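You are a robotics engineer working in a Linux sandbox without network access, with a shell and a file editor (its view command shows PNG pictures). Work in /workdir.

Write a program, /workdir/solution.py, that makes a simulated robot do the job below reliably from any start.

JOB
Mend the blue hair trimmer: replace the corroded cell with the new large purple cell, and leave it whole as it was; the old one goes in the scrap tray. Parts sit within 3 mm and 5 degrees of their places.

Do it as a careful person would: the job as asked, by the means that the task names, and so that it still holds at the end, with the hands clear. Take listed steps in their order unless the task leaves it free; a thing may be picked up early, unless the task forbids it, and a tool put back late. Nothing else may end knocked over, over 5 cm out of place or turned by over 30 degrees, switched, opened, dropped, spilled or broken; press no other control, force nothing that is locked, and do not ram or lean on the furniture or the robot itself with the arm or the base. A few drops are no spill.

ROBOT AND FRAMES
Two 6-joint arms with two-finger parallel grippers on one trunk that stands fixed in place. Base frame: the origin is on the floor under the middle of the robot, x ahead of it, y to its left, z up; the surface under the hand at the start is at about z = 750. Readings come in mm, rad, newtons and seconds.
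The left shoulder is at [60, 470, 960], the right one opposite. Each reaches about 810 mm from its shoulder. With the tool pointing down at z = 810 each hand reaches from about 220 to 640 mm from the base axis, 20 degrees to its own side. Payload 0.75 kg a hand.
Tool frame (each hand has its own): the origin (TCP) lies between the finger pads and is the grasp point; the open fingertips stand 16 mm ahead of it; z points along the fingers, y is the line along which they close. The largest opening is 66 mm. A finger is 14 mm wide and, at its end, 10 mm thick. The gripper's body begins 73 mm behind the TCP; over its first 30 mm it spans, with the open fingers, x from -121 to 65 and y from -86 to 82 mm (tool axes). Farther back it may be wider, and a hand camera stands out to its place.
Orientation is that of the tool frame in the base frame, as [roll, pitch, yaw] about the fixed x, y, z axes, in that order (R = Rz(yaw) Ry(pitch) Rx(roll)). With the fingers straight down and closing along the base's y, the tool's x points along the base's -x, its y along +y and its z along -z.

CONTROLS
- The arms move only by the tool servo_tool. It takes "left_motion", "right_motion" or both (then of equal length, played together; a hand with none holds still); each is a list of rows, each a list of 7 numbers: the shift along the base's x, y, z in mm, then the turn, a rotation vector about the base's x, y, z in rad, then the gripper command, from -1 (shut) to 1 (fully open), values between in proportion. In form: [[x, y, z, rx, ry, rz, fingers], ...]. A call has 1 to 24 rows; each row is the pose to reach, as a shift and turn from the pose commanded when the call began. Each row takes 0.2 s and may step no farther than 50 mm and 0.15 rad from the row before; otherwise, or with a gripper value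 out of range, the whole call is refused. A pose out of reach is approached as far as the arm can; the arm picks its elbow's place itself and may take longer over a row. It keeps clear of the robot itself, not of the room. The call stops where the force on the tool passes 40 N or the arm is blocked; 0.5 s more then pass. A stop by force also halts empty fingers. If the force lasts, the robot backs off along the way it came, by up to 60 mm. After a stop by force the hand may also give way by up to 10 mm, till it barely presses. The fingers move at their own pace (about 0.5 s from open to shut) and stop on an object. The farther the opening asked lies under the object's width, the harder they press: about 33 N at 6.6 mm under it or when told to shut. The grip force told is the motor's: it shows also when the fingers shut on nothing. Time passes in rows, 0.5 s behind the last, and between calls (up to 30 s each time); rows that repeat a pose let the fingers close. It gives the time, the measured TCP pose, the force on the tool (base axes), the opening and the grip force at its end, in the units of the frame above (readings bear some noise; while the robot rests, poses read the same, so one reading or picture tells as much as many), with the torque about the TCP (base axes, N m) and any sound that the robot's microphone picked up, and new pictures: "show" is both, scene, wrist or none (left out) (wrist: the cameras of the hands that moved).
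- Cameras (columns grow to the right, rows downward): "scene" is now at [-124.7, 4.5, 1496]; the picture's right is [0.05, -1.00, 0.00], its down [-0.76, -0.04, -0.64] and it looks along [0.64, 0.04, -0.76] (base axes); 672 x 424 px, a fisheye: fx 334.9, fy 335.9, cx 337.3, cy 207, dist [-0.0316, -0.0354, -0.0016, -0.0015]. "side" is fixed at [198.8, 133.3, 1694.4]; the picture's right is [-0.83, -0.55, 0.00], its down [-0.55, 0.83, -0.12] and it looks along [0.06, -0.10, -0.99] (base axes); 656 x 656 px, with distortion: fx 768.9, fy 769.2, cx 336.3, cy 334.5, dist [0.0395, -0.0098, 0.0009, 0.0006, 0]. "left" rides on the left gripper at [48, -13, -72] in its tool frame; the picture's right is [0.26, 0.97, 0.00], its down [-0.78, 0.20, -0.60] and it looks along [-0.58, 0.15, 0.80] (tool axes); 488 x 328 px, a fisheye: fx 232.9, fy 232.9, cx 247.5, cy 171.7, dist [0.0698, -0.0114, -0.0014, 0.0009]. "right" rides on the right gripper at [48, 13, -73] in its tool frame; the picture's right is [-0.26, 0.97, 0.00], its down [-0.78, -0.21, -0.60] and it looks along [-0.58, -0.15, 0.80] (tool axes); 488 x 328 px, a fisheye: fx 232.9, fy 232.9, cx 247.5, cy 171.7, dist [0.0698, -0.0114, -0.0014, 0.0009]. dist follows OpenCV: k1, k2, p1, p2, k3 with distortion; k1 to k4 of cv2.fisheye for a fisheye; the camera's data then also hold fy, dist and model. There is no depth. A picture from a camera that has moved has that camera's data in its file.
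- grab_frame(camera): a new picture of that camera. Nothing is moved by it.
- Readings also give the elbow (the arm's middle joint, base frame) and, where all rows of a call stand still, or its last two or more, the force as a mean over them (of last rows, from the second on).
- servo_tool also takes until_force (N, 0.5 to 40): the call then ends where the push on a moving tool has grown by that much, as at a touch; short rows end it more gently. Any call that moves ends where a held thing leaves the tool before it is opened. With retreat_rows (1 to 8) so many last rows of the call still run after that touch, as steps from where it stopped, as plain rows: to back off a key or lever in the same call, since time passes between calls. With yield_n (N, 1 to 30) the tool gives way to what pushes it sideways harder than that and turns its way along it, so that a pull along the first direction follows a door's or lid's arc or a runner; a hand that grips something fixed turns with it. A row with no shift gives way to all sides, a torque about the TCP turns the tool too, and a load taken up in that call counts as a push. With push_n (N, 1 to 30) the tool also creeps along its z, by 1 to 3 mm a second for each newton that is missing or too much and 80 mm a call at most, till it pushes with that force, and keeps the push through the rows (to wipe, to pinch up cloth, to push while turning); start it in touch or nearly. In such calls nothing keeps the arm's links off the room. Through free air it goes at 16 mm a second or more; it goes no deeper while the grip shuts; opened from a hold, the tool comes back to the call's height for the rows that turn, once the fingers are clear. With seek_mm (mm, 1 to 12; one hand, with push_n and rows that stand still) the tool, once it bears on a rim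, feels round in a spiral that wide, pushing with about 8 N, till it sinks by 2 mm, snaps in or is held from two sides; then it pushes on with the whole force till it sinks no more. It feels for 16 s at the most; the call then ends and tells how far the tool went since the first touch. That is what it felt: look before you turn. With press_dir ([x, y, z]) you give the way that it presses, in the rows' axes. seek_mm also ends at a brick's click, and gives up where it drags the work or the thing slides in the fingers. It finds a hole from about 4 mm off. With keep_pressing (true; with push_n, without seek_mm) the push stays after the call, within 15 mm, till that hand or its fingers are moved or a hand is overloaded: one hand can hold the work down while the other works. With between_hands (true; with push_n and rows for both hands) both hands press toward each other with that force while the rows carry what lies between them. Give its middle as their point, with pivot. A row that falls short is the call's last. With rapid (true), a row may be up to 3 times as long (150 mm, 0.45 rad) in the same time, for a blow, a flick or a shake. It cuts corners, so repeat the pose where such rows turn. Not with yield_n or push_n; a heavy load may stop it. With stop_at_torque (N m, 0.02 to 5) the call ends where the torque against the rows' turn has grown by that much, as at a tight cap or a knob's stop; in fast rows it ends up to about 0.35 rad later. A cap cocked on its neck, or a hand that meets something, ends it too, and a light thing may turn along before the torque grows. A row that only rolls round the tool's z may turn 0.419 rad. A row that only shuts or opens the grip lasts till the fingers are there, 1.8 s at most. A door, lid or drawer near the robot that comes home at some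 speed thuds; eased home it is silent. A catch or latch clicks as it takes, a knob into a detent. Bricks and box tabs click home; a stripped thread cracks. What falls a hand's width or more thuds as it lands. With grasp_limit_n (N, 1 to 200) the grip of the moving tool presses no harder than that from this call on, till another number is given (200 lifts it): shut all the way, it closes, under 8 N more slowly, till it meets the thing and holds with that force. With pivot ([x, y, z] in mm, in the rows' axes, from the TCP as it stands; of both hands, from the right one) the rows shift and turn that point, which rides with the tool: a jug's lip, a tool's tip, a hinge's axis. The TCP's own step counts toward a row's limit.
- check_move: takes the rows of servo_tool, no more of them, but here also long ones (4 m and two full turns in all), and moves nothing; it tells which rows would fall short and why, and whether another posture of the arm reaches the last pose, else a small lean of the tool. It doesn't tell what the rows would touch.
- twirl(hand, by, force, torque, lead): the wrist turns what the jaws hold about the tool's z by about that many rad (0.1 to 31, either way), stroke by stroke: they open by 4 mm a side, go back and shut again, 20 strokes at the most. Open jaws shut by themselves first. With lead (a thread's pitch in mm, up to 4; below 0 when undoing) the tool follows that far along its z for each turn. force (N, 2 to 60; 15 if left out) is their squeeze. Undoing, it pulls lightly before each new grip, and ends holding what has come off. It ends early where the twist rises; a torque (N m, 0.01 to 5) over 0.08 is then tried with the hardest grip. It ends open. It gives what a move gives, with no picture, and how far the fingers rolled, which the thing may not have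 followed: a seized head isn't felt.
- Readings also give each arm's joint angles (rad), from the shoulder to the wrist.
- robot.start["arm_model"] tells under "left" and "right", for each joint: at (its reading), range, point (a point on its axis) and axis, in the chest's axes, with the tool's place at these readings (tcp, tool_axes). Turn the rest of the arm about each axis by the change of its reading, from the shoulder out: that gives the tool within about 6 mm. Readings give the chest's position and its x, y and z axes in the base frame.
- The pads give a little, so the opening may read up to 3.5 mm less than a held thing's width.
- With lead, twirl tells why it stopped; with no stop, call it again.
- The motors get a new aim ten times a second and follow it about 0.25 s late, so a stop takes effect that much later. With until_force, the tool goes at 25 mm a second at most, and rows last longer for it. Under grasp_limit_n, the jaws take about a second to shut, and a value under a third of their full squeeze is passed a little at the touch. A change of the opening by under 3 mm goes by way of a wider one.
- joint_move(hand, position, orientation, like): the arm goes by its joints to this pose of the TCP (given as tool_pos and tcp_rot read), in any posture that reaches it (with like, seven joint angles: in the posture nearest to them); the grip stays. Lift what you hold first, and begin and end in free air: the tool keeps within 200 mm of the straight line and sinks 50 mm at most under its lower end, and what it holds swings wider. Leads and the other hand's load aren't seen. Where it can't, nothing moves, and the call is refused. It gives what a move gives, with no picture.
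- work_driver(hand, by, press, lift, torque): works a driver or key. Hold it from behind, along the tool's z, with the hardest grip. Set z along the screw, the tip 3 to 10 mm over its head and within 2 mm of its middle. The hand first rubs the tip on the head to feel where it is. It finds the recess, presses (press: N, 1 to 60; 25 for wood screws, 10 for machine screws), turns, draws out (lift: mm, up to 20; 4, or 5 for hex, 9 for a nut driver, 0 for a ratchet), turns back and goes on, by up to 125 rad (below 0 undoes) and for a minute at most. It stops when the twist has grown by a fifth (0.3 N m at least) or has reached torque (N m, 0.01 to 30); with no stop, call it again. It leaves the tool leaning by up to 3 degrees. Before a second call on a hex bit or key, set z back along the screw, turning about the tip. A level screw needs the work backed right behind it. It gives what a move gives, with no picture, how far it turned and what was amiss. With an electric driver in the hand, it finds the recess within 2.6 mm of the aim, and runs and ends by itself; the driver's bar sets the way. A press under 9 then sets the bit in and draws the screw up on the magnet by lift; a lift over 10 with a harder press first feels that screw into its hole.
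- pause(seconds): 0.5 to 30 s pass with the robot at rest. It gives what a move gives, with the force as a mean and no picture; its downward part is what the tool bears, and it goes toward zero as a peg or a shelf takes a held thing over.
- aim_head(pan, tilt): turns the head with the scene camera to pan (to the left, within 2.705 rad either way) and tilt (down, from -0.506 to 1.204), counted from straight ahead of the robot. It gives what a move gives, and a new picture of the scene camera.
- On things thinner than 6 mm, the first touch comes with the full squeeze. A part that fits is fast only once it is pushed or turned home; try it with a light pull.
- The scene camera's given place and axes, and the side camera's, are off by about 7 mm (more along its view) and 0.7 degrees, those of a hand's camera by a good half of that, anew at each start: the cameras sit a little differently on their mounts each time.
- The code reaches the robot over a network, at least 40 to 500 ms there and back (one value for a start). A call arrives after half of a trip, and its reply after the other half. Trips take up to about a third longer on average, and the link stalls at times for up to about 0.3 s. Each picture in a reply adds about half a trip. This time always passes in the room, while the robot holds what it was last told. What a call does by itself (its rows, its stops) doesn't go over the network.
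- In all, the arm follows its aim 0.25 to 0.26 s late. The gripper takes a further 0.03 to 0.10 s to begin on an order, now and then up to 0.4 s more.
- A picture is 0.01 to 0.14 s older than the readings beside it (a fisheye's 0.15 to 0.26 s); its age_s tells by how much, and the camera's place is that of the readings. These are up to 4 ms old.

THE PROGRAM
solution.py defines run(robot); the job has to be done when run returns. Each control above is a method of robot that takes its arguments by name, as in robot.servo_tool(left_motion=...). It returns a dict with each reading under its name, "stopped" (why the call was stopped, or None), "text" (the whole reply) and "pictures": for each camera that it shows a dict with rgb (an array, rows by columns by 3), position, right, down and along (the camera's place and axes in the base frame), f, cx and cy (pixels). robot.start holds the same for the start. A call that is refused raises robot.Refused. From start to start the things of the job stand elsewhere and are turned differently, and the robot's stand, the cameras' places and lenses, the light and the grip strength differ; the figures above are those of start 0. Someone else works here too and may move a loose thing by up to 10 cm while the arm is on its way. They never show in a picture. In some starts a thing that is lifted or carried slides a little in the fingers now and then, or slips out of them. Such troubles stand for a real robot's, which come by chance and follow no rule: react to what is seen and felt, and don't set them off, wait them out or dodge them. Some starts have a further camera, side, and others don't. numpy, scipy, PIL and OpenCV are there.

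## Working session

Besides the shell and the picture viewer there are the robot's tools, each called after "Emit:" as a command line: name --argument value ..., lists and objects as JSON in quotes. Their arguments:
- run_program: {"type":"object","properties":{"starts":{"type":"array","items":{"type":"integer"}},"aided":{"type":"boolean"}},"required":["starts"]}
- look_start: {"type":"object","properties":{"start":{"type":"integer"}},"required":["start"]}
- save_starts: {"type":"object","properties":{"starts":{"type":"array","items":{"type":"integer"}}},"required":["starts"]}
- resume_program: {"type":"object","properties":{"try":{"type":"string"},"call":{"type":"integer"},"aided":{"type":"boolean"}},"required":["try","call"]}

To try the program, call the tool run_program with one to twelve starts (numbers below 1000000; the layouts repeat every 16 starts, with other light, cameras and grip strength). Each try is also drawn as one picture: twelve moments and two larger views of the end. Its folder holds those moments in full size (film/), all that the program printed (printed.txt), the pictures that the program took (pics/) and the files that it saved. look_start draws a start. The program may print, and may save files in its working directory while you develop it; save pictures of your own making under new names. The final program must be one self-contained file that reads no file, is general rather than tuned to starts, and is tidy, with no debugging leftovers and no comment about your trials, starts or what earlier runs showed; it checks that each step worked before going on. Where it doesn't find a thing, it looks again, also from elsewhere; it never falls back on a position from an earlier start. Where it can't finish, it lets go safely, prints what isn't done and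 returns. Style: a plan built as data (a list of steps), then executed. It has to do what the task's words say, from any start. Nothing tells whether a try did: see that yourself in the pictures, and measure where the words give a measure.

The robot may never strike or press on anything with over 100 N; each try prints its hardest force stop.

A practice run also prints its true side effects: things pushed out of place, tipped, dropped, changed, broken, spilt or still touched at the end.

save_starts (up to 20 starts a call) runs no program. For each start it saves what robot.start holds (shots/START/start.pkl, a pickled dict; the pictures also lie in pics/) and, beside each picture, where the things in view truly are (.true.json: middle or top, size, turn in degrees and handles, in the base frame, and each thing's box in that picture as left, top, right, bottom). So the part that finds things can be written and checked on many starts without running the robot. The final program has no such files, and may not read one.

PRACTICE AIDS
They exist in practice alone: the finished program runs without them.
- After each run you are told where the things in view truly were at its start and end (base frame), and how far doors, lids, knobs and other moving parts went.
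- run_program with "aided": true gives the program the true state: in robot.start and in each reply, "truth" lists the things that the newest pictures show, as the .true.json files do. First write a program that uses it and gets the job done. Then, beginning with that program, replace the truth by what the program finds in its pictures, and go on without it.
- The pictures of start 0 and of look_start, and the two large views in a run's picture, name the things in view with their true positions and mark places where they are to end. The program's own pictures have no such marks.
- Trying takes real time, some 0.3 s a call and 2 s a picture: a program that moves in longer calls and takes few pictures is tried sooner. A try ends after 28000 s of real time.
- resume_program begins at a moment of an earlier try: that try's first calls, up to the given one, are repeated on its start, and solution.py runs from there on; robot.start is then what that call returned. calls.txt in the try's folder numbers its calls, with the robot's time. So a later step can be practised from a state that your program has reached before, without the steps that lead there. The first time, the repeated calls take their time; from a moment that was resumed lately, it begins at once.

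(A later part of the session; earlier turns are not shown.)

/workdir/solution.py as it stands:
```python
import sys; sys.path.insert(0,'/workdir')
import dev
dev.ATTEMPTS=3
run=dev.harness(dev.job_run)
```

Emit:
run_program --starts '[13,0,2,3,4,11]' --aided true

```text
start 13: the program ran to its end; ended at 375 s after 207 calls; force stops 0; side effects: none; picture: runs/027_start13/film.png
truly, at the start (base frame, mm): large trimmer shell middle [388.0, -22.0, 764.0], turned -84.0 degrees; large purple cell middle [314.0, -13.0, 759.0], turned -111.0 degrees; blue trimmer cover middle [390.0, -40.0, 769.0], turned -84.0 degrees; scrap tray top [380.0, -235.0, 754.0], turned -90.0 degrees; scrap tray middle [380.0, -235.0, 762.0], turned -90.0 degrees; new parts tray middle [375.0, 170.0, 756.0], turned -90.0 degrees; flux brush middle [568.0, -303.0, 754.0], turned -92.0 degrees; battery cell middle [605.0, -130.0, 759.0], turned -180.0 degrees; battery cell middle [605.0, -88.0, 759.0], turned -180.0 degrees; spare cell tray middle [605.0, -90.0, 754.0], turned 90.0 degrees; brass wool pot middle [634.0, -218.0, 766.0], turned 90.0 degrees; battery cell middle [605.0, -46.0, 759.0], turned -180.0 degrees; flux tin lid middle [634.0, -298.0, 768.0], turned 90.0 degrees; flux tin middle [634.0, -298.0, 761.0], turned 90.0 degrees; charger button middle [658.0, 70.0, 775.0], slid to -0.0 (shut 0.0, open 1.0); cell charger plug middle [625.0, 277.0, 806.0], turned 0.0 degrees
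truly, at the end (base frame, mm): large trimmer shell middle [490.0, 73.0, 764.0], turned -88.0 degrees; large trimmer motor middle [488.0, 105.0, 763.0], turned -88.0 degrees; switch board middle [490.0, 70.0, 764.0], turned -88.0 degrees; large purple cell middle [427.0, 269.0, 759.0], turned -89.0 degrees; blue trimmer cover middle [500.0, -136.0, 760.0], turned -97.0 degrees; corroded cell middle [386.0, -233.0, 763.0], turned 89.0 degrees; scrap tray top [380.0, -235.0, 754.0], turned -90.0 degrees; scrap tray middle [380.0, -235.0, 762.0], turned -90.0 degrees; new parts tray middle [375.0, 170.0, 756.0], turned -90.0 degrees; stubby screwdriver middle [568.0, -460.0, 766.0], turned 95.0 degrees; flux brush middle [568.0, -303.0, 754.0], turned -92.0 degrees; contact cleaner nozzle middle [634.0, -566.0, 964.0], slid to -0.0 (shut 0.0, open 3.0); cell charger plug middle [625.0, 277.0, 806.0], turned 0.0 degrees; contact cleaner can middle [634.0, -558.0, 853.0], turned 90.0 degrees; computer mouse middle [635.0, -400.0, 772.0], turned 174.0 degrees; flux tin lid middle [634.0, -298.0, 768.0], turned 90.0 degrees
truly, parts that move: charger button slides from 0 (shut) to 1 (open) mm: -0 at the start, -0 to -0 on the way, -0 at the end; contact cleaner nozzle slides from 0 (shut) to 3 (open) mm: -0 at the start, -0 to -0 on the way, -0 at the end; cell charger spring contact slides from -1 (shut) to 2 (open) mm: -0.6 at the start, -0.6 to -0.6 on the way, -0.6 at the end
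Trouble: stopped in row 5 (right hand): the held thing left the tool; the commanded pose is now the measured one
Trouble: the trimmer isn't where it was
Trouble: something is in the way of the new cell
Trouble: something is in the way of the new cell
Trouble: something is in the way of the new cell
Not done: fit the new cell; put the cover back on; put the trimmer back where it lay; take the hands clear
END calls 207 t 374.9 real 457 cpu 52

start 0: the program ran to its end; ended at 481 s after 270 calls; force stops 0; side effects: none; picture: runs/027_start0/film.png
truly, at the start (base frame, mm): large trimmer shell middle [416.0, 158.0, 764.0], turned -58.0 degrees; large purple cell middle [294.0, 191.0, 759.0], turned 111.0 degrees; blue trimmer cover middle [425.0, 144.0, 769.0], turned -58.0 degrees; scrap tray top [313.0, -21.0, 754.0], turned 107.0 degrees; scrap tray middle [313.0, -21.0, 762.0], turned 107.0 degrees; battery cell middle [555.0, 20.0, 759.0], turned 180.0 degrees; new parts tray middle [325.0, 320.0, 756.0], turned -90.0 degrees; battery cell middle [555.0, 62.0, 759.0], turned 180.0 degrees; flux brush middle [518.0, -153.0, 754.0], turned -92.0 degrees; spare cell tray middle [555.0, 60.0, 754.0], turned 90.0 degrees; brass wool pot middle [584.0, -68.0, 766.0], turned 90.0 degrees; battery cell middle [555.0, 104.0, 759.0], turned 180.0 degrees; cell charger plug middle [575.0, 427.0, 806.0], turned 0.0 degrees; flux tin lid middle [584.0, -148.0, 768.0], turned 90.0 degrees; flux tin middle [584.0, -148.0, 761.0], turned 90.0 degrees; soldering iron button middle [654.0, -118.0, 794.0], slid to -0.0 (shut 0.0, open 1.0)
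truly, at the end (base frame, mm): large trimmer shell middle [403.0, 155.0, 764.0], turned -60.0 degrees; large purple cell middle [429.0, 110.0, 763.0], turned -61.0 degrees; blue trimmer cover middle [411.0, 140.0, 769.0], turned -60.0 degrees; corroded cell middle [312.0, -20.0, 763.0], turned 106.0 degrees; scrap tray top [313.0, -21.0, 754.0], turned 107.0 degrees; new parts tray middle [325.0, 320.0, 756.0], turned -90.0 degrees; contact cleaner nozzle middle [584.0, -416.0, 964.0], slid to -0.0 (shut 0.0, open 3.0); stubby screwdriver middle [518.0, -310.0, 766.0], turned 95.0 degrees; contact cleaner can middle [584.0, -408.0, 853.0], turned 90.0 degrees; cell charger plug middle [575.0, 427.0, 806.0], turned 0.0 degrees; stiff cleaning brush middle [522.0, -582.0, 754.0], turned 93.0 degrees; clear tape roll middle [582.0, -348.0, 762.0], turned 90.0 degrees; cell charger cord middle [584.0, 335.0, 757.0]; computer mouse middle [585.0, -250.0, 772.0], turned 174.0 degrees; flux brush middle [518.0, -153.0, 754.0], turned -92.0 degrees; thermal pad blister pack middle [620.0, -485.0, 756.0], turned 78.0 degrees
truly, parts that move: soldering iron button slides from 0 (shut) to 1 (open) mm: -0 at the start, -0 to -0 on the way, -0 at the end; contact cleaner nozzle slides from 0 (shut) to 3 (open) mm: -0 at the start, -0 to -0 on the way, -0 at the end; charger button slides from 0 (shut) to 1 (open) mm: -0 at the start, -0 to -0 on the way, -0 at the end; cell charger spring contact slides from -1 (shut) to 2 (open) mm: -0.6 at the start, -0.6 to -0.6 on the way, -0.6 at the end; cell tester spring contact slides from -1 (shut) to 2 (open) mm: -0.6 at the start, -0.6 to -0.6 on the way, -0.6 at the end
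Done: the trimmer has its new cell and is closed; the corroded cell is in the scrap tray.
END calls 270 t 480.5 real 590 cpu 70

start 2: the program ran to its end; ended at 491 s after 283 calls; force stops 0; side effects: none; picture: runs/027_start2/film.png
truly, at the start (base frame, mm): large trimmer shell middle [459.0, 29.0, 764.0], turned -10.0 degrees; large purple cell middle [370.0, 303.0, 759.0], turned -55.0 degrees; blue trimmer cover middle [476.0, 26.0, 769.0], turned -10.0 degrees; scrap tray top [430.0, -185.0, 754.0], turned -90.0 degrees; new parts tray middle [425.0, 220.0, 756.0], turned -90.0 degrees; scrap tray middle [430.0, -185.0, 762.0], turned -90.0 degrees; cell charger plug middle [675.0, 327.0, 806.0], turned 0.0 degrees; battery cell middle [655.0, -80.0, 759.0], turned 180.0 degrees; battery cell middle [655.0, -38.0, 759.0], turned 180.0 degrees; spare cell tray middle [655.0, -40.0, 754.0], turned 90.0 degrees; battery cell middle [655.0, 4.0, 759.0], turned 180.0 degrees; cell charger cord middle [684.0, 235.0, 757.0]; flux brush middle [618.0, -253.0, 754.0], turned -92.0 degrees; charger button middle [708.0, 120.0, 775.0], slid to -0.0 (shut 0.0, open 1.0); brass wool pot middle [684.0, -168.0, 766.0], turned 90.0 degrees
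truly, at the end (base frame, mm): large trimmer shell middle [459.0, 28.0, 764.0], turned -10.0 degrees; large purple cell middle [511.0, 18.0, 763.0], turned -11.0 degrees; blue trimmer cover middle [476.0, 25.0, 769.0], turned -11.0 degrees; corroded cell middle [435.0, -184.0, 763.0], turned 89.0 degrees; scrap tray top [430.0, -185.0, 754.0], turned -90.0 degrees; new parts tray middle [425.0, 220.0, 756.0], turned -90.0 degrees; scrap tray middle [430.0, -185.0, 762.0], turned -90.0 degrees; stubby screwdriver middle [618.0, -410.0, 766.0], turned 95.0 degrees; contact cleaner nozzle middle [684.0, -516.0, 964.0], slid to -0.0 (shut 0.0, open 3.0); flux brush middle [618.0, -253.0, 754.0], turned -92.0 degrees; cell charger plug middle [675.0, 327.0, 806.0], turned 0.0 degrees; contact cleaner can middle [684.0, -508.0, 853.0], turned 90.0 degrees
truly, parts that move: charger button slides from 0 (shut) to 1 (open) mm: -0 at the start, -0 to -0 on the way, -0 at the end; contact cleaner nozzle slides from 0 (shut) to 3 (open) mm: -0 at the start, -0 to -0 on the way, -0 at the end; combination pliers handle turns from 0 (shut) to 28 (open) degrees: 0 at the start, 0 to 0 on the way, 0 at the end
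Done: the trimmer has its new cell and is closed; the corroded cell is in the scrap tray.
END calls 283 t 490.5 real 588 cpu 40

start 3: the program ran to its end; ended at 433 s after 309 calls; force stops 0; side effects: none; picture: runs/027_start3/film.png
truly, at the start (base frame, mm): large trimmer shell middle [363.0, 41.0, 764.0], turned -57.0 degrees; large purple cell middle [230.0, 123.0, 759.0], turned 3.0 degrees; blue trimmer cover middle [373.0, 27.0, 769.0], turned -57.0 degrees; scrap tray top [280.0, -185.0, 754.0], turned -90.0 degrees; new parts tray middle [275.0, 220.0, 756.0], turned -90.0 degrees; cell charger plug middle [525.0, 327.0, 806.0], turned 0.0 degrees; scrap tray middle [280.0, -185.0, 762.0], turned -90.0 degrees; battery cell middle [505.0, 4.0, 759.0], turned -180.0 degrees; cell charger cord middle [534.0, 235.0, 757.0]; cell charger middle [570.0, 90.0, 768.0], turned -90.0 degrees; battery cell middle [505.0, -38.0, 759.0], turned -180.0 degrees; spare cell tray middle [505.0, -40.0, 754.0], turned 90.0 degrees; battery cell middle [505.0, -80.0, 759.0], turned -180.0 degrees; flux brush middle [468.0, -253.0, 754.0], turned -92.0 degrees; brass wool pot middle [534.0, -168.0, 766.0], turned 90.0 degrees; cell tester middle [625.0, -35.0, 764.0], turned -90.0 degrees
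truly, at the end (base frame, mm): large trimmer shell middle [357.0, 41.0, 764.0], turned -55.0 degrees; large trimmer motor middle [339.0, 67.0, 763.0], turned -55.0 degrees; switch board middle [359.0, 38.0, 764.0], turned -55.0 degrees; large purple cell middle [387.0, -3.0, 763.0], turned -56.0 degrees; blue trimmer cover middle [367.0, 27.0, 769.0], turned -55.0 degrees; corroded cell middle [280.0, -183.0, 763.0], turned -50.0 degrees; scrap tray top [280.0, -184.0, 754.0], turned -90.0 degrees; new parts tray middle [275.0, 220.0, 756.0], turned -90.0 degrees; stubby screwdriver middle [468.0, -410.0, 766.0], turned 95.0 degrees; contact cleaner nozzle middle [534.0, -516.0, 964.0], slid to -0.0 (shut 0.0, open 3.0); scrap tray middle [280.0, -184.0, 762.0], turned -90.0 degrees; cell charger plug middle [525.0, 327.0, 806.0], turned 0.0 degrees; contact cleaner can middle [534.0, -508.0, 853.0], turned 90.0 degrees; flux brush middle [468.0, -253.0, 754.0], turned -92.0 degrees; computer mouse middle [535.0, -350.0, 772.0], turned 174.0 degrees; clear tape roll middle [532.0, -448.0, 762.0], turned 90.0 degrees
truly, parts that move: contact cleaner nozzle slides from 0 (shut) to 3 (open) mm: -0 at the start, -0 to -0 on the way, -0 at the end; charger button slides from 0 (shut) to 1 (open) mm: -0 at the start, -0 to -0 on the way, -0 at the end; cell charger spring contact slides from -1 (shut) to 2 (open) mm: -0.6 at the start, -0.6 to -0.6 on the way, -0.6 at the end; cell tester spring contact slides from -1 (shut) to 2 (open) mm: -0.6 at the start, -0.6 to -0.6 on the way, -0.6 at the end; soldering iron button slides from 0 (shut) to 1 (open) mm: -0 at the start, -0 to -0 on the way, -0 at the end
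Trouble: the fingers don't get round the trimmer
Done: the trimmer has its new cell and is closed; the corroded cell is in the scrap tray.
END calls 309 t 433.1 real 543 cpu 53

start 4: the program ran to its end; ended at 355 s after 203 calls; force stops 0; side effects: none; picture: runs/027_start4/film.png
truly, at the start (base frame, mm): large trimmer shell middle [353.0, 22.0, 764.0], turned -104.0 degrees; large purple cell middle [251.0, -60.0, 759.0], turned 76.0 degrees; blue trimmer cover middle [349.0, 5.0, 769.0], turned -104.0 degrees; scrap tray top [280.0, -185.0, 754.0], turned -90.0 degrees; scrap tray middle [280.0, -185.0, 762.0], turned -90.0 degrees; new parts tray middle [275.0, 220.0, 756.0], turned -90.0 degrees; flux brush middle [468.0, -253.0, 754.0], turned -92.0 degrees; flux tin lid middle [534.0, -248.0, 768.0], turned 90.0 degrees; brass wool pot middle [534.0, -168.0, 766.0], turned 90.0 degrees; flux tin middle [534.0, -248.0, 761.0], turned 90.0 degrees; battery cell middle [505.0, 4.0, 759.0], turned -180.0 degrees; charger button middle [558.0, 120.0, 775.0], slid to -0.0 (shut 0.0, open 1.0); battery cell middle [505.0, -80.0, 759.0], turned -180.0 degrees; computer mouse middle [535.0, -350.0, 772.0], turned 174.0 degrees; cordless soldering iron middle [604.0, -200.0, 784.0], turned 90.0 degrees; battery cell middle [505.0, -38.0, 759.0], turned -180.0 degrees
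truly, at the end (base frame, mm): large trimmer shell middle [343.0, 16.0, 764.0], turned -106.0 degrees; large trimmer motor middle [352.0, 47.0, 763.0], turned -106.0 degrees; switch board middle [342.0, 13.0, 764.0], turned -106.0 degrees; large purple cell middle [329.0, -34.0, 763.0], turned -105.0 degrees; blue trimmer cover middle [339.0, 0.0, 769.0], turned -105.0 degrees; corroded cell middle [284.0, -178.0, 763.0], turned 90.0 degrees; scrap tray top [280.0, -185.0, 754.0], turned -90.0 degrees; new parts tray middle [275.0, 220.0, 756.0], turned -90.0 degrees; stubby screwdriver middle [468.0, -410.0, 766.0], turned 95.0 degrees; scrap tray middle [280.0, -185.0, 762.0], turned -90.0 degrees; contact cleaner nozzle middle [534.0, -516.0, 964.0], slid to -0.0 (shut 0.0, open 3.0); contact cleaner can middle [534.0, -508.0, 853.0], turned 90.0 degrees; cell charger plug middle [525.0, 327.0, 806.0], turned 0.0 degrees; flux brush middle [468.0, -253.0, 754.0], turned -92.0 degrees; computer mouse middle [535.0, -350.0, 772.0], turned 174.0 degrees; clear tape roll middle [532.0, -448.0, 762.0], turned 90.0 degrees
truly, parts that move: charger button slides from 0 (shut) to 1 (open) mm: -0 at the start, -0 to -0 on the way, -0 at the end; contact cleaner nozzle slides from 0 (shut) to 3 (open) mm: -0 at the start, -0 to -0 on the way, -0 at the end; cell charger spring contact slides from -1 (shut) to 2 (open) mm: -0.6 at the start, -0.6 to -0.6 on the way, -0.6 at the end; soldering iron button slides from 0 (shut) to 1 (open) mm: -0 at the start, -0 to -0 on the way, -0 at the end
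Done: the trimmer has its new cell and is closed; the corroded cell is in the scrap tray.
END calls 203 t 355.0 real 426 cpu 43

start 11: the program ran to its end; ended at 431 s after 280 calls; force stops 0; side effects: none; picture: runs/027_start11/film.png
truly, at the start (base frame, mm): large trimmer shell middle [487.0, 88.0, 764.0], turned -133.0 degrees; large purple cell middle [556.0, 223.0, 759.0], turned 82.0 degrees; blue trimmer cover middle [476.0, 75.0, 769.0], turned -133.0 degrees; scrap tray top [430.0, -85.0, 754.0], turned -90.0 degrees; scrap tray middle [430.0, -85.0, 762.0], turned -90.0 degrees; new parts tray middle [425.0, 320.0, 756.0], turned -90.0 degrees; flux brush middle [618.0, -153.0, 754.0], turned -92.0 degrees; battery cell middle [655.0, 20.0, 759.0], turned -180.0 degrees; battery cell middle [655.0, 62.0, 759.0], turned -180.0 degrees; brass wool pot middle [684.0, -68.0, 766.0], turned 90.0 degrees; spare cell tray middle [655.0, 60.0, 754.0], turned 90.0 degrees; flux tin lid middle [684.0, -148.0, 768.0], turned 90.0 degrees; flux tin middle [684.0, -148.0, 761.0], turned 90.0 degrees; battery cell middle [655.0, 104.0, 759.0], turned -180.0 degrees; cell charger plug middle [675.0, 427.0, 806.0], turned 0.0 degrees; stubby screwdriver middle [618.0, -310.0, 766.0], turned 95.0 degrees
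truly, at the end (base frame, mm): large trimmer shell middle [487.0, 81.0, 764.0], turned -136.0 degrees; large purple cell middle [449.0, 45.0, 763.0], turned -136.0 degrees; blue trimmer cover middle [474.0, 69.0, 769.0], turned -136.0 degrees; corroded cell middle [437.0, -82.0, 763.0], turned -90.0 degrees; scrap tray top [430.0, -84.0, 754.0], turned -90.0 degrees; new parts tray middle [425.0, 320.0, 756.0], turned -90.0 degrees; stubby screwdriver middle [618.0, -310.0, 766.0], turned 95.0 degrees; contact cleaner nozzle middle [684.0, -416.0, 964.0], slid to -0.0 (shut 0.0, open 3.0); scrap tray middle [430.0, -84.0, 762.0], turned -90.0 degrees; contact cleaner can middle [684.0, -408.0, 853.0], turned 90.0 degrees; cell charger plug middle [675.0, 427.0, 806.0], turned 0.0 degrees; stiff cleaning brush middle [622.0, -582.0, 754.0], turned 93.0 degrees
truly, parts that move: contact cleaner nozzle slides from 0 (shut) to 3 (open) mm: -0 at the start, -0 to -0 on the way, -0 at the end; charger button slides from 0 (shut) to 1 (open) mm: -0 at the start, -0 to -0 on the way, -0 at the end; cell charger spring contact slides from -1 (shut) to 2 (open) mm: -0.6 at the start, -0.6 to -0.6 on the way, -0.6 at the end; combination pliers handle turns from 0 (shut) to 28 (open) degrees: 0 at the start, 0 to 0 on the way, 0 at the end
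Done: the trimmer has its new cell and is closed; the corroded cell is in the scrap tray.
END calls 280 t 430.9 real 535 cpu 46
```

```bash
cd /workdir && wc -l src/*.py dev.py solution.py && cat src/a_geometry.py src/c_camera.py
```

```text
  163 src/a_geometry.py
   44 src/c_camera.py
  155 src/d_fit.py
  138 src/e_shapes.py
  117 src/e_top.py
   77 src/f_belief.py
  143 src/g_arm.py
  234 src/h_hand.py
   75 src/i_plan.py
  320 src/j_job.py
   76 dev.py
    4 solution.py
 1546 total
import itertools
import math
from collections import namedtuple

import cv2
import numpy as np
from scipy import linalg, ndimage
from scipy.interpolate import CubicSpline
from scipy.spatial.transform import Rotation

# ---------------------------------------------------------------- geometry

BENCH_Z = 750.0
UP = np.array([0.0, 0.0, 1.0])
TOOL_DOWN = np.diag([-1.0, 1.0, -1.0])


class Failure(Exception):
    """A step can't be done."""


class Moved(Failure):
    """A thing was found, but not where the plan took it to be."""


def rotation(vector):
    return Rotation.from_rotvec(np.asarray(vector, float)).as_matrix()


def rotation_vector(matrix):
    return Rotation.from_matrix(matrix).as_rotvec()


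def wrap(angle):
    return (angle + math.pi) % (2 * math.pi) - math.pi


def pose(position=(0, 0, 0), axes=None):
    result = np.eye(4)
    result[:3, 3] = position
    if axes is not None:
        result[:3, :3] = axes
    return result


def flat_pose(x, y, yaw, z=BENCH_Z):
    return pose((x, y, z), rotation(UP * yaw))


def tool_pose(position, heading, lean=0.0):
    """Fingers down, camera looking toward `heading`; a positive lean moves the wrist that way."""
    return pose(position, rotation(UP * heading) @ rotation((0, lean, 0)) @ TOOL_DOWN)


def fingertips_at(position, heading, lean):
    """Like `tool_pose`, for the fingers' ends instead of the grasp point."""
    return tool_pose(position, heading, lean) @ pose((-3.7, 0, -16.4))


def inverse(frame):
    return pose(-frame[:3, :3].T @ frame[:3, 3], frame[:3, :3].T)


def transform(frame, points):
    return np.asarray(points, float) @ frame[:3, :3].T + frame[:3, 3]


def shifted(frame, shift):
    return pose(frame[:3, 3] + shift, frame[:3, :3])


def raised(frame, height):
    return shifted(frame, UP * height)


def backed(tool, distance):
    return tool @ pose((0, 0, -distance))


def yaw_of(frame):
    return math.atan2(frame[1, 0], frame[0, 0])


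def difference(start, end):
    """Shift and rotation vector that lead from one pose to the other, in the outer frame."""
    return np.r_[end[:3, 3] - start[:3, 3], rotation_vector(end[:3, :3] @ start[:3, :3].T)]


def moved(frame, change):
    return pose(frame[:3, 3] + change[:3], rotation(change[3:]) @ frame[:3, :3])


def norm(vector):
    return float(np.linalg.norm(vector))


def apart(first, second):
    """Level distance and turn about the vertical between two poses."""
    return norm(second[:2, 3] - first[:2, 3]), abs(wrap(yaw_of(second) - yaw_of(first)))


def level_paths(start, end):
    """The two straight paths between tool poses that turn about the vertical: the short way round first."""
    short = wrap(yaw_of(end) - yaw_of(start))
    for turn in (short, short - math.copysign(2 * math.pi, short)):
        rest = difference(pose(start[:3, 3], rotation(UP * turn) @ start[:3, :3]), end)
        count = math.ceil(max(norm(rest[:3]) / 18, (abs(turn) + norm(rest[3:])) / 0.08, 1))
        yield [moved(pose(start[:3, 3], rotation(UP * turn * share) @ start[:3, :3]), rest * share)
               for share in np.arange(1, count + 1) / count]


class Kinematics:
    """Closed-form model of one arm: base yaw, shoulder, elbow, forearm roll, wrist, tool roll."""

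    HAND_CORNERS = np.array([(2, 66, -69), (2, -66, -69), (45, 0, -68), (-108, 0, -88), (-2, 35, -23), (-2, -35, -23)])
    TRUNK_EDGE = np.array([206, 839])  # the hand has to stay ahead of this x or above this z

    def __init__(self, start, hand):
        model = start["arm_model"][hand]
        points = np.array(model["point"]) + start["chest position"]
        tcp = np.array(model["tcp"]) + start["chest position"]
        self.shoulder = points[1]
        self.upper = norm(points[3] - points[1])
        self.fore = norm(points[5] - points[3])
        self.hand = norm(tcp - points[5])

    def forward(self, q):
        turn = rotation(UP * q[0])
        upper = turn @ rotation((0, q[1], 0))
        fore = upper @ rotation((0, q[2], 0))
        axes = fore @ Rotation.from_euler("ZYZ", q[3:]).as_matrix()
        return pose(self.shoulder + self.upper * upper[:, 2] + self.fore * fore[:, 2]
                    + self.hand * axes[:, 2], axes)

    def joints(self, frame):
        x, y, z = frame[:3, 3] - self.hand * frame[:3, 2] - self.shoulder
        cosine = (x * x + y * y + z * z - self.upper ** 2 - self.fore ** 2) / (2 * self.upper * self.fore)
        if abs(cosine) >= 1:
            raise Failure("a pose is out of reach")
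        elbow = math.acos(cosine)
        shoulder = math.atan2(math.hypot(x, y), z) - math.atan2(
            self.fore * math.sin(elbow), self.upper + self.fore * cosine)
        yaw = math.atan2(y, x)
        cy, sy, cp, sp = math.cos(yaw), math.sin(yaw), math.cos(shoulder + elbow), math.sin(shoulder + elbow)
        wrist = np.array([[cy * cp, sy * cp, -sp], [-sy, cy, 0], [cy * sp, sy * sp, cp]]) @ frame[:3, :3]
        return np.array([yaw, shoulder, elbow, math.atan2(wrist[1, 2], wrist[0, 2]),
                         math.atan2(math.hypot(wrist[0, 2], wrist[1, 2]), wrist[2, 2]),
                         math.atan2(wrist[2, 1], -wrist[2, 0])])

    def torques(self, q, force):
        """Joint torques (N m) with which the tool exerts a force (N)."""
        here = self.forward(q)[:3, 3]
        return np.array([(self.forward(q + 1e-4 * axis)[:3, 3] - here) @ force for axis in np.eye(6)]) * 10

    def margin(self, frame):
        """How far (rad, or 100 mm) a pose keeps from the arm's limits and the trunk; below 0 it is unusable."""
        slack = self.upper + self.fore - 4 - norm(frame[:3, 3] - self.hand * frame[:3, 2] - self.shoulder)
        if slack < -3:
            return -1.0
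        q = self.joints(frame)
        gap = (transform(frame, self.HAND_CORNERS)[:, ::2] - self.TRUNK_EDGE).max(1).min()
        return min(slack / 100, gap / 100, 1.38 - q[1], 2.6 - q[2], 1.9 - abs(q[3]), q[4] - 0.25, 2.12 - q[4],
                   2.97 - abs(q[5]))


# ---------------------------------------------------------------- cameras

class View:
    """A picture with its lens model and the camera's pose as the robot reads it."""

    def __init__(self, picture):
        self.rgb = picture["rgb"].astype(np.float32)
        self.tone = np.sqrt(self.rgb + 4)
        axes = np.array([picture["right"], picture["down"], picture["along"]], float).T
        self.pose = pose(picture["position"], Rotation.from_matrix(axes).as_matrix())
        self.focal = np.array([picture["f"], picture.get("fy", picture["f"])], float)
        self.centre = np.array([picture["cx"], picture["cy"]], float)
        self.dist = np.r_[np.array(picture.get("dist", ()), float), np.zeros(5)][:5]
        self.fisheye = picture.get("model") == "fisheye"
        self.hidden = np.zeros(self.rgb.shape[:2], np.uint8)

    def hide(self, solid, frame):
        """Leave out of account what a solid at a pose covers."""
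        self.hidden |= cv2.dilate(solid.mask(self, inverse(self.pose) @ frame), np.ones((9, 9)))

    def project(self, points):
        """Pixels of points given in the camera's frame."""
        x, y, z = np.moveaxis(points, -1, 0)
        k = self.dist
        if self.fisheye:
            radius = np.hypot(x, y) + 1e-9
            angle = np.minimum(np.arctan2(radius, z), 1.45)
            a = angle * angle
            scale = angle * (1 + a * (k[0] + a * (k[1] + a * (k[2] + a * k[3])))) / radius
            u, v = x * scale, y * scale
        else:
            x, y = x / np.maximum(z, 1), y / np.maximum(z, 1)
            a = np.minimum(x * x + y * y, 1.5)
            scale = 1 + a * (k[0] + a * (k[1] + a * k[4]))
            u = x * scale + 2 * k[2] * x * y + k[3] * (a + 2 * x * x)
            v = y * scale + k[2] * (a + 2 * y * y) + 2 * k[3] * x * y
        return np.stack([u, v], -1) * self.focal + self.centre

    def sample(self, image, pixels, outside=0):
        """Values of an image at a 2-D array of pixel positions."""
        return cv2.remap(image, pixels.astype(np.float32), None, cv2.INTER_LINEAR,
                         borderMode=cv2.BORDER_CONSTANT, borderValue=(outside,) * 3)
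```

```bash
cd /workdir && cat src/d_fit.py src/e_shapes.py
```

```text
# ---------------------------------------------------------------- fitting shapes to pictures

def unit(vectors):
    return vectors / (np.linalg.norm(vectors, axis=-1, keepdims=True) + 1e-12)


def densify(line, spacing=1.0):
    along = np.r_[0, np.cumsum(np.linalg.norm(np.diff(line[:, :3], axis=0), axis=1))]
    places = np.linspace(0, along[-1], int(along[-1] / spacing) + 2)
    return np.stack([np.interp(places, along, column) for column in line.T], 1)


class Solid:
    """A convex part. Its outline is an edge, across which the colour changes by `tint` going in."""

    def __init__(self, points, tint=None, behind=()):
        self.points, self.tint, self.behind = np.asarray(points, float), tint, behind

    def curve(self, seen):
        rays = unit(transform(seen, self.points))
        axis = unit(unit(rays.min(0) + rays.max(0)) + unit(rays.mean(0)))
        side = unit(np.cross(axis, (0.3, 0.9, -0.3)))
        flat = rays @ np.stack([side, np.cross(axis, side)], 1) / np.maximum(rays @ axis, 0.02)[:, None]
        order = cv2.convexHull(flat.astype(np.float32), returnPoints=False)[:, 0]
        points = densify(self.points[np.r_[order, order[0]]])
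        return points, np.ones(len(points), bool)

    def mask(self, view, seen):
        image = np.zeros(view.rgb.shape[:2], np.uint8)
        pixels = view.project(transform(seen, self.curve(seen)[0]))
        return cv2.fillPoly(image, [np.round(pixels).astype(np.int32)], 1)


class Seam:
    """A line on a surface; seen from outside, the colour to its right differs by `tint`."""

    def __init__(self, points, normals, tint, behind=()):
        line = densify(np.hstack([points, np.broadcast_to(normals, np.shape(points))]))
        self.points, self.normals, self.tint, self.behind = line[:, :3], unit(line[:, 3:]), tint, behind

    def curve(self, seen):
        toward_camera = unit(inverse(seen)[:3, 3] - self.points)
        return self.points, (toward_camera * self.normals).sum(1) > 0.25


def edge_points(view, features, seen):
    """Points about 4 pixels apart on the visible edges: 3-D places, image normals, tints."""
    height, width = view.hidden.shape
    found = []
    for feature in features:
        points, visible = feature.curve(seen)
        pixels = view.project(transform(seen, points))
        steps = np.gradient(pixels, axis=0)
        along = np.cumsum(np.linalg.norm(steps, axis=1))
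        visible = visible & (np.diff(along // 4, prepend=0) > 0)
        blocked = view.hidden
        for solid in feature.behind:
            blocked = blocked | cv2.dilate(solid.mask(view, seen), np.ones((3, 3)))
        column, row = np.round(pixels).astype(int).T
        visible &= (column > 2) & (column < width - 3) & (row > 2) & (row < height - 3)
        visible[visible] = blocked[row[visible], column[visible]] == 0
        normals = unit(steps[visible]) @ np.array([[0, 1], [-1, 0]])
        tints = np.tile(feature.tint if feature.tint is not None else (0, 0, 0), (visible.sum(), 1))
        found.append(np.hstack([points[visible], normals, tints]))
    found = np.vstack(found)
    return found[:, :3], found[:, 3:5], found[:, 5:]


def match_edges(view, pixels, normals, tints, reach):
    """How far along each normal the best edge lies, and how much it counts (0 to 1)."""
    offsets = np.arange(-reach - 1.5, reach + 1.51, 0.5)
    tangents = normals[:, ::-1] * (1, -1)
    lines = pixels[:, None] + offsets[None, :, None] * normals[:, None]
    colours = sum(view.sample(view.tone, lines + side * tangents[:, None]) for side in (-1.3, 0, 1.3)) / 3
    change = colours[:, 4:] - colours[:, :-4]
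    offsets = offsets[2:-2]
    strength = np.where(tints.any(1)[:, None], np.einsum("nkc,nc->nk", change, tints),
                        np.linalg.norm(change, axis=2) / 1.7)
    before, middle, after = strength[:, :-2], strength[:, 1:-1], strength[:, 2:]
    peaks = (middle > before) & (middle >= after) & (middle > 0)
    merit = peaks * np.sqrt(np.abs(middle)) * np.exp(-0.5 * (offsets[1:-1] / (0.7 * reach)) ** 2)
    rows, best = np.arange(len(pixels)), merit.argmax(1)
    before, middle, after = before[rows, best], middle[rows, best], after[rows, best]
    fraction = 0.5 * (before - after) / np.minimum(before - 2 * middle + after, -1e-6)
    weights = peaks[rows, best] * np.clip((middle - 0.25) / 0.9, 0, 1)
    return offsets[1:-1][best] + 0.5 * np.clip(fraction, -1, 1), weights


Fit = namedtuple("Fit", "seen share count information")


def fit(view, features, guess, spread):
    """Refine a thing's pose in the camera's frame.

    `spread` is how uncertain the guess is: three shifts and three turns in the thing's own axes.
    Gives the pose, the share and number of its edges that were found, and what they tell of it.
    """
    seen = guess
    stiffness = np.diag(1 / np.asarray(spread, float) ** 2)
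    for reach in (7, 5, 4, 3, 3, 2.5):
        points, normals, tints = edge_points(view, features, seen)
        if len(points) < 10:
            return Fit(guess, 0.0, 0, None)
        pixels = view.project(transform(seen, points))
        offsets, weights = match_edges(view, pixels, normals, tints, reach)
        slopes = np.stack([((view.project(transform(seen, points + 0.1 * axis)) - pixels) * normals).sum(1)
                           for axis in np.eye(3)], 1) / 0.1
        jacobian = np.hstack([slopes, np.cross(points, slopes)])
        pull = difference(np.eye(4), inverse(seen) @ guess)
        step = np.zeros(6)
        for scale in np.array([0.6, 0.4, 0.3, 0.25, 0.25]) * reach:
            misses = offsets - jacobian @ step
            trust = weights / (1 + (misses / scale) ** 2) ** 2 / max(1.0, scale) ** 2
            step = np.linalg.solve(jacobian.T * trust @ jacobian + stiffness,
                                   jacobian.T * trust @ offsets + stiffness @ pull)
        seen = seen @ moved(np.eye(4), step)
    good = (weights > 0.2) & (np.abs(offsets - jacobian @ step) < 1.2)
    return Fit(seen, good.sum() / max(len(good), 40), int(good.sum()), jacobian.T * trust @ jacobian)


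def best_fit(view, features, guess, spread, shifts, yaws=(0.0,)):
    """Like `fit`, but first looks for the thing at these shifts and yaws from the guess."""
    points, normals, tints = edge_points(view, features, guess)
    tinted = np.flatnonzero(tints.any(1))
    if len(tinted) < 12:
        return Fit(guess, 0.0, 0, None)
    chosen = tinted[::max(1, len(tinted) // 60)]
    points, normals, tints = points[chosen], normals[chosen], tints[chosen]
    contrast = []
    for yaw in yaws:
        pixels = view.project(transform(guess, points @ rotation(UP * yaw).T + shifts[:, None]))
        change = view.sample(view.tone, pixels + 3 * normals) - view.sample(view.tone, pixels - 3 * normals)
        contrast.append(np.clip((change * tints).sum(2), -1, 2).mean(1))
    contrast = np.array(contrast)
    best = Fit(guess, 0.0, 0, None)
    for nudge in (None, None, None, (0, 0, 5), (0, 0, -5), (0, 2, 0), (0, -2, 0)):
        if nudge is None:
            turn, place = np.unravel_index(contrast.argmax(), contrast.shape)
            contrast[:, np.linalg.norm(shifts - shifts[place], axis=1) < 4] = -9
            start = pose(shifts[place], rotation(UP * yaws[turn]))
        else:
            so_far = inverse(guess) @ best.seen
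            start = pose(so_far[:3, 3] + nudge, rotation(UP * yaw_of(so_far)))
        best = max(best, fit(view, features, guess @ start, spread), key=lambda result: result.share)
        if best.share > 0.88 or (nudge and best.share < 0.4):
            break
    return best


def lattice(reaches, steps):
    """A grid of shifts about zero."""
    axes = [np.arange(-(reach // step), reach // step + 1) * step for reach, step in zip(reaches, steps)]
    return np.stack(np.meshgrid(*axes), -1).reshape(-1, 3)


# ---------------------------------------------------------------- shapes (mm)
# The trimmer's frame lies on the bench under its middle, x toward the tail; the cover shares it.
# A cell's frame is at its middle, with the white plus end toward -x.

DARKER = (-0.33, -0.33, -0.33)
BRIGHTER = (0.33, 0.33, 0.33)
LESS_RED = (-0.7, -0.3, 0.0)
MORE_RED = (0.7, 0.3, 0.0)
BODY_HALF_WIDTH = CubicSpline((-59.5, -30, 0, 30, 60, 90), (21.2, 22.57, 22.36, 22.25, 21.1, 19.2))
RIM_Z = 11.5
CELL_SEAT = pose((52.3, 0, 13))

# edges: what is fitted to a picture; hull: points round the thing; rest_z: its frame's height on the
# bench; body: (colour, from x, to x, half width, height) of the patch that it is sought by; mark: the
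# like of a patch that tells its ends apart; doubt: how well a fit can tell its three shifts and three turns.
Shape = namedtuple("Shape", "edges hull rest_z body mark doubt")


def body_outline(inset):
    corner, radius = np.linspace(math.pi / 2, 0, 7), 8 - inset
    x = np.r_[np.linspace(-59.5, 83.5, 14), 85.5 + radius * np.cos(corner)]
    return np.c_[x, BODY_HALF_WIDTH(x) - 8 + radius * np.r_[np.ones(14), np.sin(corner)]]


def nose_outline(inset):
    corner, radius = np.linspace(0, math.pi / 2, 7), 8.2 - inset
    x = np.r_[-82.3 - radius * np.cos(corner), -59.5]
    return np.c_[x, np.interp(x, (-88, -59.5), (19.3, 21.7)) - 8.2 + radius * np.r_[np.sin(corner), 1]]


def rounded(side_z, face_z):
    """(height, inset) pairs of a rounded edge between a side and the top or bottom face."""
    return [(side_z + (face_z - side_z) * math.sin(angle), abs(face_z - side_z) * (1 - math.cos(angle)))
            for angle in np.linspace(0, math.pi / 2, 6)]


def housing(outline, levels):
    half = np.array([(x, y, z) for z, inset in levels for x, y in outline(inset)])
    return np.vstack([half, half * (1, -1, 1)])


def patch(first, last, half_width, z, radius=0.5):
    """A closed clockwise line round a level rectangle with rounded corners."""
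    angles = np.linspace(0, math.pi / 2, 6)
    x, y = (last - first) / 2 - radius * (1 - np.sin(angles)), half_width - radius * (1 - np.cos(angles))
    x, y = np.r_[x, x[::-1], -x, -x[::-1], x[0]], np.r_[y, -y[::-1], -y, y[::-1], y[0]]
    return np.c_[x + (first + last) / 2, y, np.full(len(x), z)]


def cylinder(first, last, radius, z=0.0, flat=0.0):
    angles = np.linspace(0, 2 * math.pi, 33)
    y = radius * np.cos(angles) + flat * np.sign(np.cos(angles))
    return np.vstack([np.c_[np.full(33, x), y, z + radius * np.sin(angles)] for x in (first, last)])


def ring(x, radius, z, tint):
    points = cylinder(x, x, radius, z)[:33][::-1]
    return Seam(points, points - (x, 0, z), tint)


NOSE = housing(nose_outline, rounded(5, 0) + rounded(22.3, 26))
BUTTON = Seam(patch(-7.6, 12.8, 6.6, 29.2, 6.3), UP, MORE_RED)


def closed_trimmer():
    body = housing(body_outline, rounded(5, 0) + rounded(23, 27))
    edges = [Solid(body, LESS_RED, [Solid(NOSE + (1.5, 0, 0))]),
             Solid(NOSE, None, [Solid(body - (1.5, 0, 0))]),
             Seam([(-59.5, -17.5, 27), (-59.5, 17.5, 27)], UP, LESS_RED), BUTTON]
    x = np.linspace(-58, 84, 15)
    for side in (1, -1):
        line = np.c_[x, side * BODY_HALF_WIDTH(x), np.full(15, RIM_Z)]
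        edges.append(Seam(line[::side], (0, side, 0), (-0.3, 0, 1.0)))
    return Shape(edges, np.vstack([body, NOSE]), BENCH_Z,
                 ("blue", -59, 93, 20, 23), ("grey", -88, -63, 17), (0.3, 0.3, 0.5, 0.02, 0.008, 0.005))


def loose_cover():
    body = housing(body_outline, [(RIM_Z, 0)] + rounded(23, 27))
    return Shape([Solid(body, LESS_RED), BUTTON], body, BENCH_Z - 9.7,
                 ("blue", -59, 93, 20, 23), ("white", -6, 11, 5), (0.3, 0.3, 0.6, 0.03, 0.008, 0.005))


def open_trimmer(loaded):
    body = housing(body_outline, rounded(5, 0) + [(RIM_Z, -0.2)])
    nose = Solid(NOSE, None, [Solid(body - (1.5, 0, 0))])
    motor = Solid(cylinder(-47.5, -10.9, 10.6, 11.5, 3.8), BRIGHTER, [nose])
    cell = [Solid(cylinder(19.8, 84.7, 9.5, 13), (0.6, 0, 0.3))] if loaded else []
    contact = Solid(np.vstack([patch(14.6, 18.1, 7.1, z) for z in (8, 17.3)]), (1.0, -0.5, -0.5), [motor] + cell)
    side = np.c_[body_outline(1.8), np.full(21, RIM_Z)]
    edges = [nose, motor, contact,
             Solid(body, DARKER, [Solid(NOSE + (1.5, 0, 0)), motor] + cell),
             Seam(np.vstack([side, side[::-1] * (1, -1, 1)]), UP, DARKER, [motor, nose] + cell),
             Seam(patch(-7.9, 12.5, 14.3, 7.7), UP, (-0.5, 0, 1.0), [motor, contact] + cell),
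             Seam(patch(-2.7, 7.3, 5, 15.2), UP, (0.6, 0.3, 0), [motor, contact])]
    if loaded:
        edges += cell + [ring(34.1, 9.5, 13, (0.5, -1.5, 0.5))]
    else:
        edges += [Seam(patch(33.4, 44.1, 5.8, 1.5), UP, BRIGHTER, [motor, contact]),
                  Seam(patch(44.1, 71.5, 4.5, 1.5), UP, DARKER, [motor, contact])]
    return Shape(edges, np.vstack([body, NOSE]), BENCH_Z,
                 ("grey", -88, 92, 20, 12), ("blue", -8, 12, 13), (0.3, 0.3, 0.6, 0.04, 0.01, 0.005))


def loose_cell(colour):
    sleeve = Solid(cylinder(-17.4, 32.5, 8.9), (0.7, -1.5, 0.8), [Solid(cylinder(-31.6, -16.4, 8.9))])
    cap = Solid(cylinder(-31.6, -17.4, 8.9), None, [Solid(cylinder(-18.4, 32.5, 8.9))])
    return Shape([sleeve, cap, ring(-17.4, 8.9, 0, (0, -1, 0))], cylinder(-32.5, 32.5, 9), BENCH_Z + 9,
                 (colour, -17, 32, 7.5, 2), ("white", -31, -19, 7), (0.3, 0.3, 0.8, 3.0, 0.03, 0.008))


def scrap_tray():
    walls = np.vstack([patch(-58, 58, 46, z, 8) for z in (0, 24)])
    return Shape([Solid(walls, (0.7, -1.0, -0.2))], walls, BENCH_Z,
                 ("red", -56, 56, 44, 15), None, (2, 2, 15, 0.1, 0.1, 0.03))


CLOSED, LOADED, EMPTY = closed_trimmer(), open_trimmer(True), open_trimmer(False)


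def finger_edges(width):
    """The fingertips' outline as the hand's camera sees it, in the tool frame."""
    edges = []
    for side in (1, -1):
        line = np.array([(14.8, 16.3, -15), (8.9, 0.5, 17), (-1.5, 0.5, 15.8), (-19.9, 5.6, -35)])
        line = ((line + (0, width / 2, 0)) * (1, side, 1))[::-side]
        for start, end in zip(line, line[1:]):
            trim = 1.2 * unit(end - start)
            edges.append(Seam([start + trim, end - trim], (0.5, 0, -0.85), DARKER))
    return edges


def finger_solids(width):
    tip = np.array([(14.8, 16.3, -15), (8.9, 0.5, 17), (-1.5, 0.5, 15.8), (-19.9, 5.6, -35),
                    (-30, 8, -62), (20, 6, -35), (24, 40, -45), (20, 40, -70)])
    return [Solid((tip + (0, width / 2, 0)) * (1, side, 1)) for side in (1, -1)]
```

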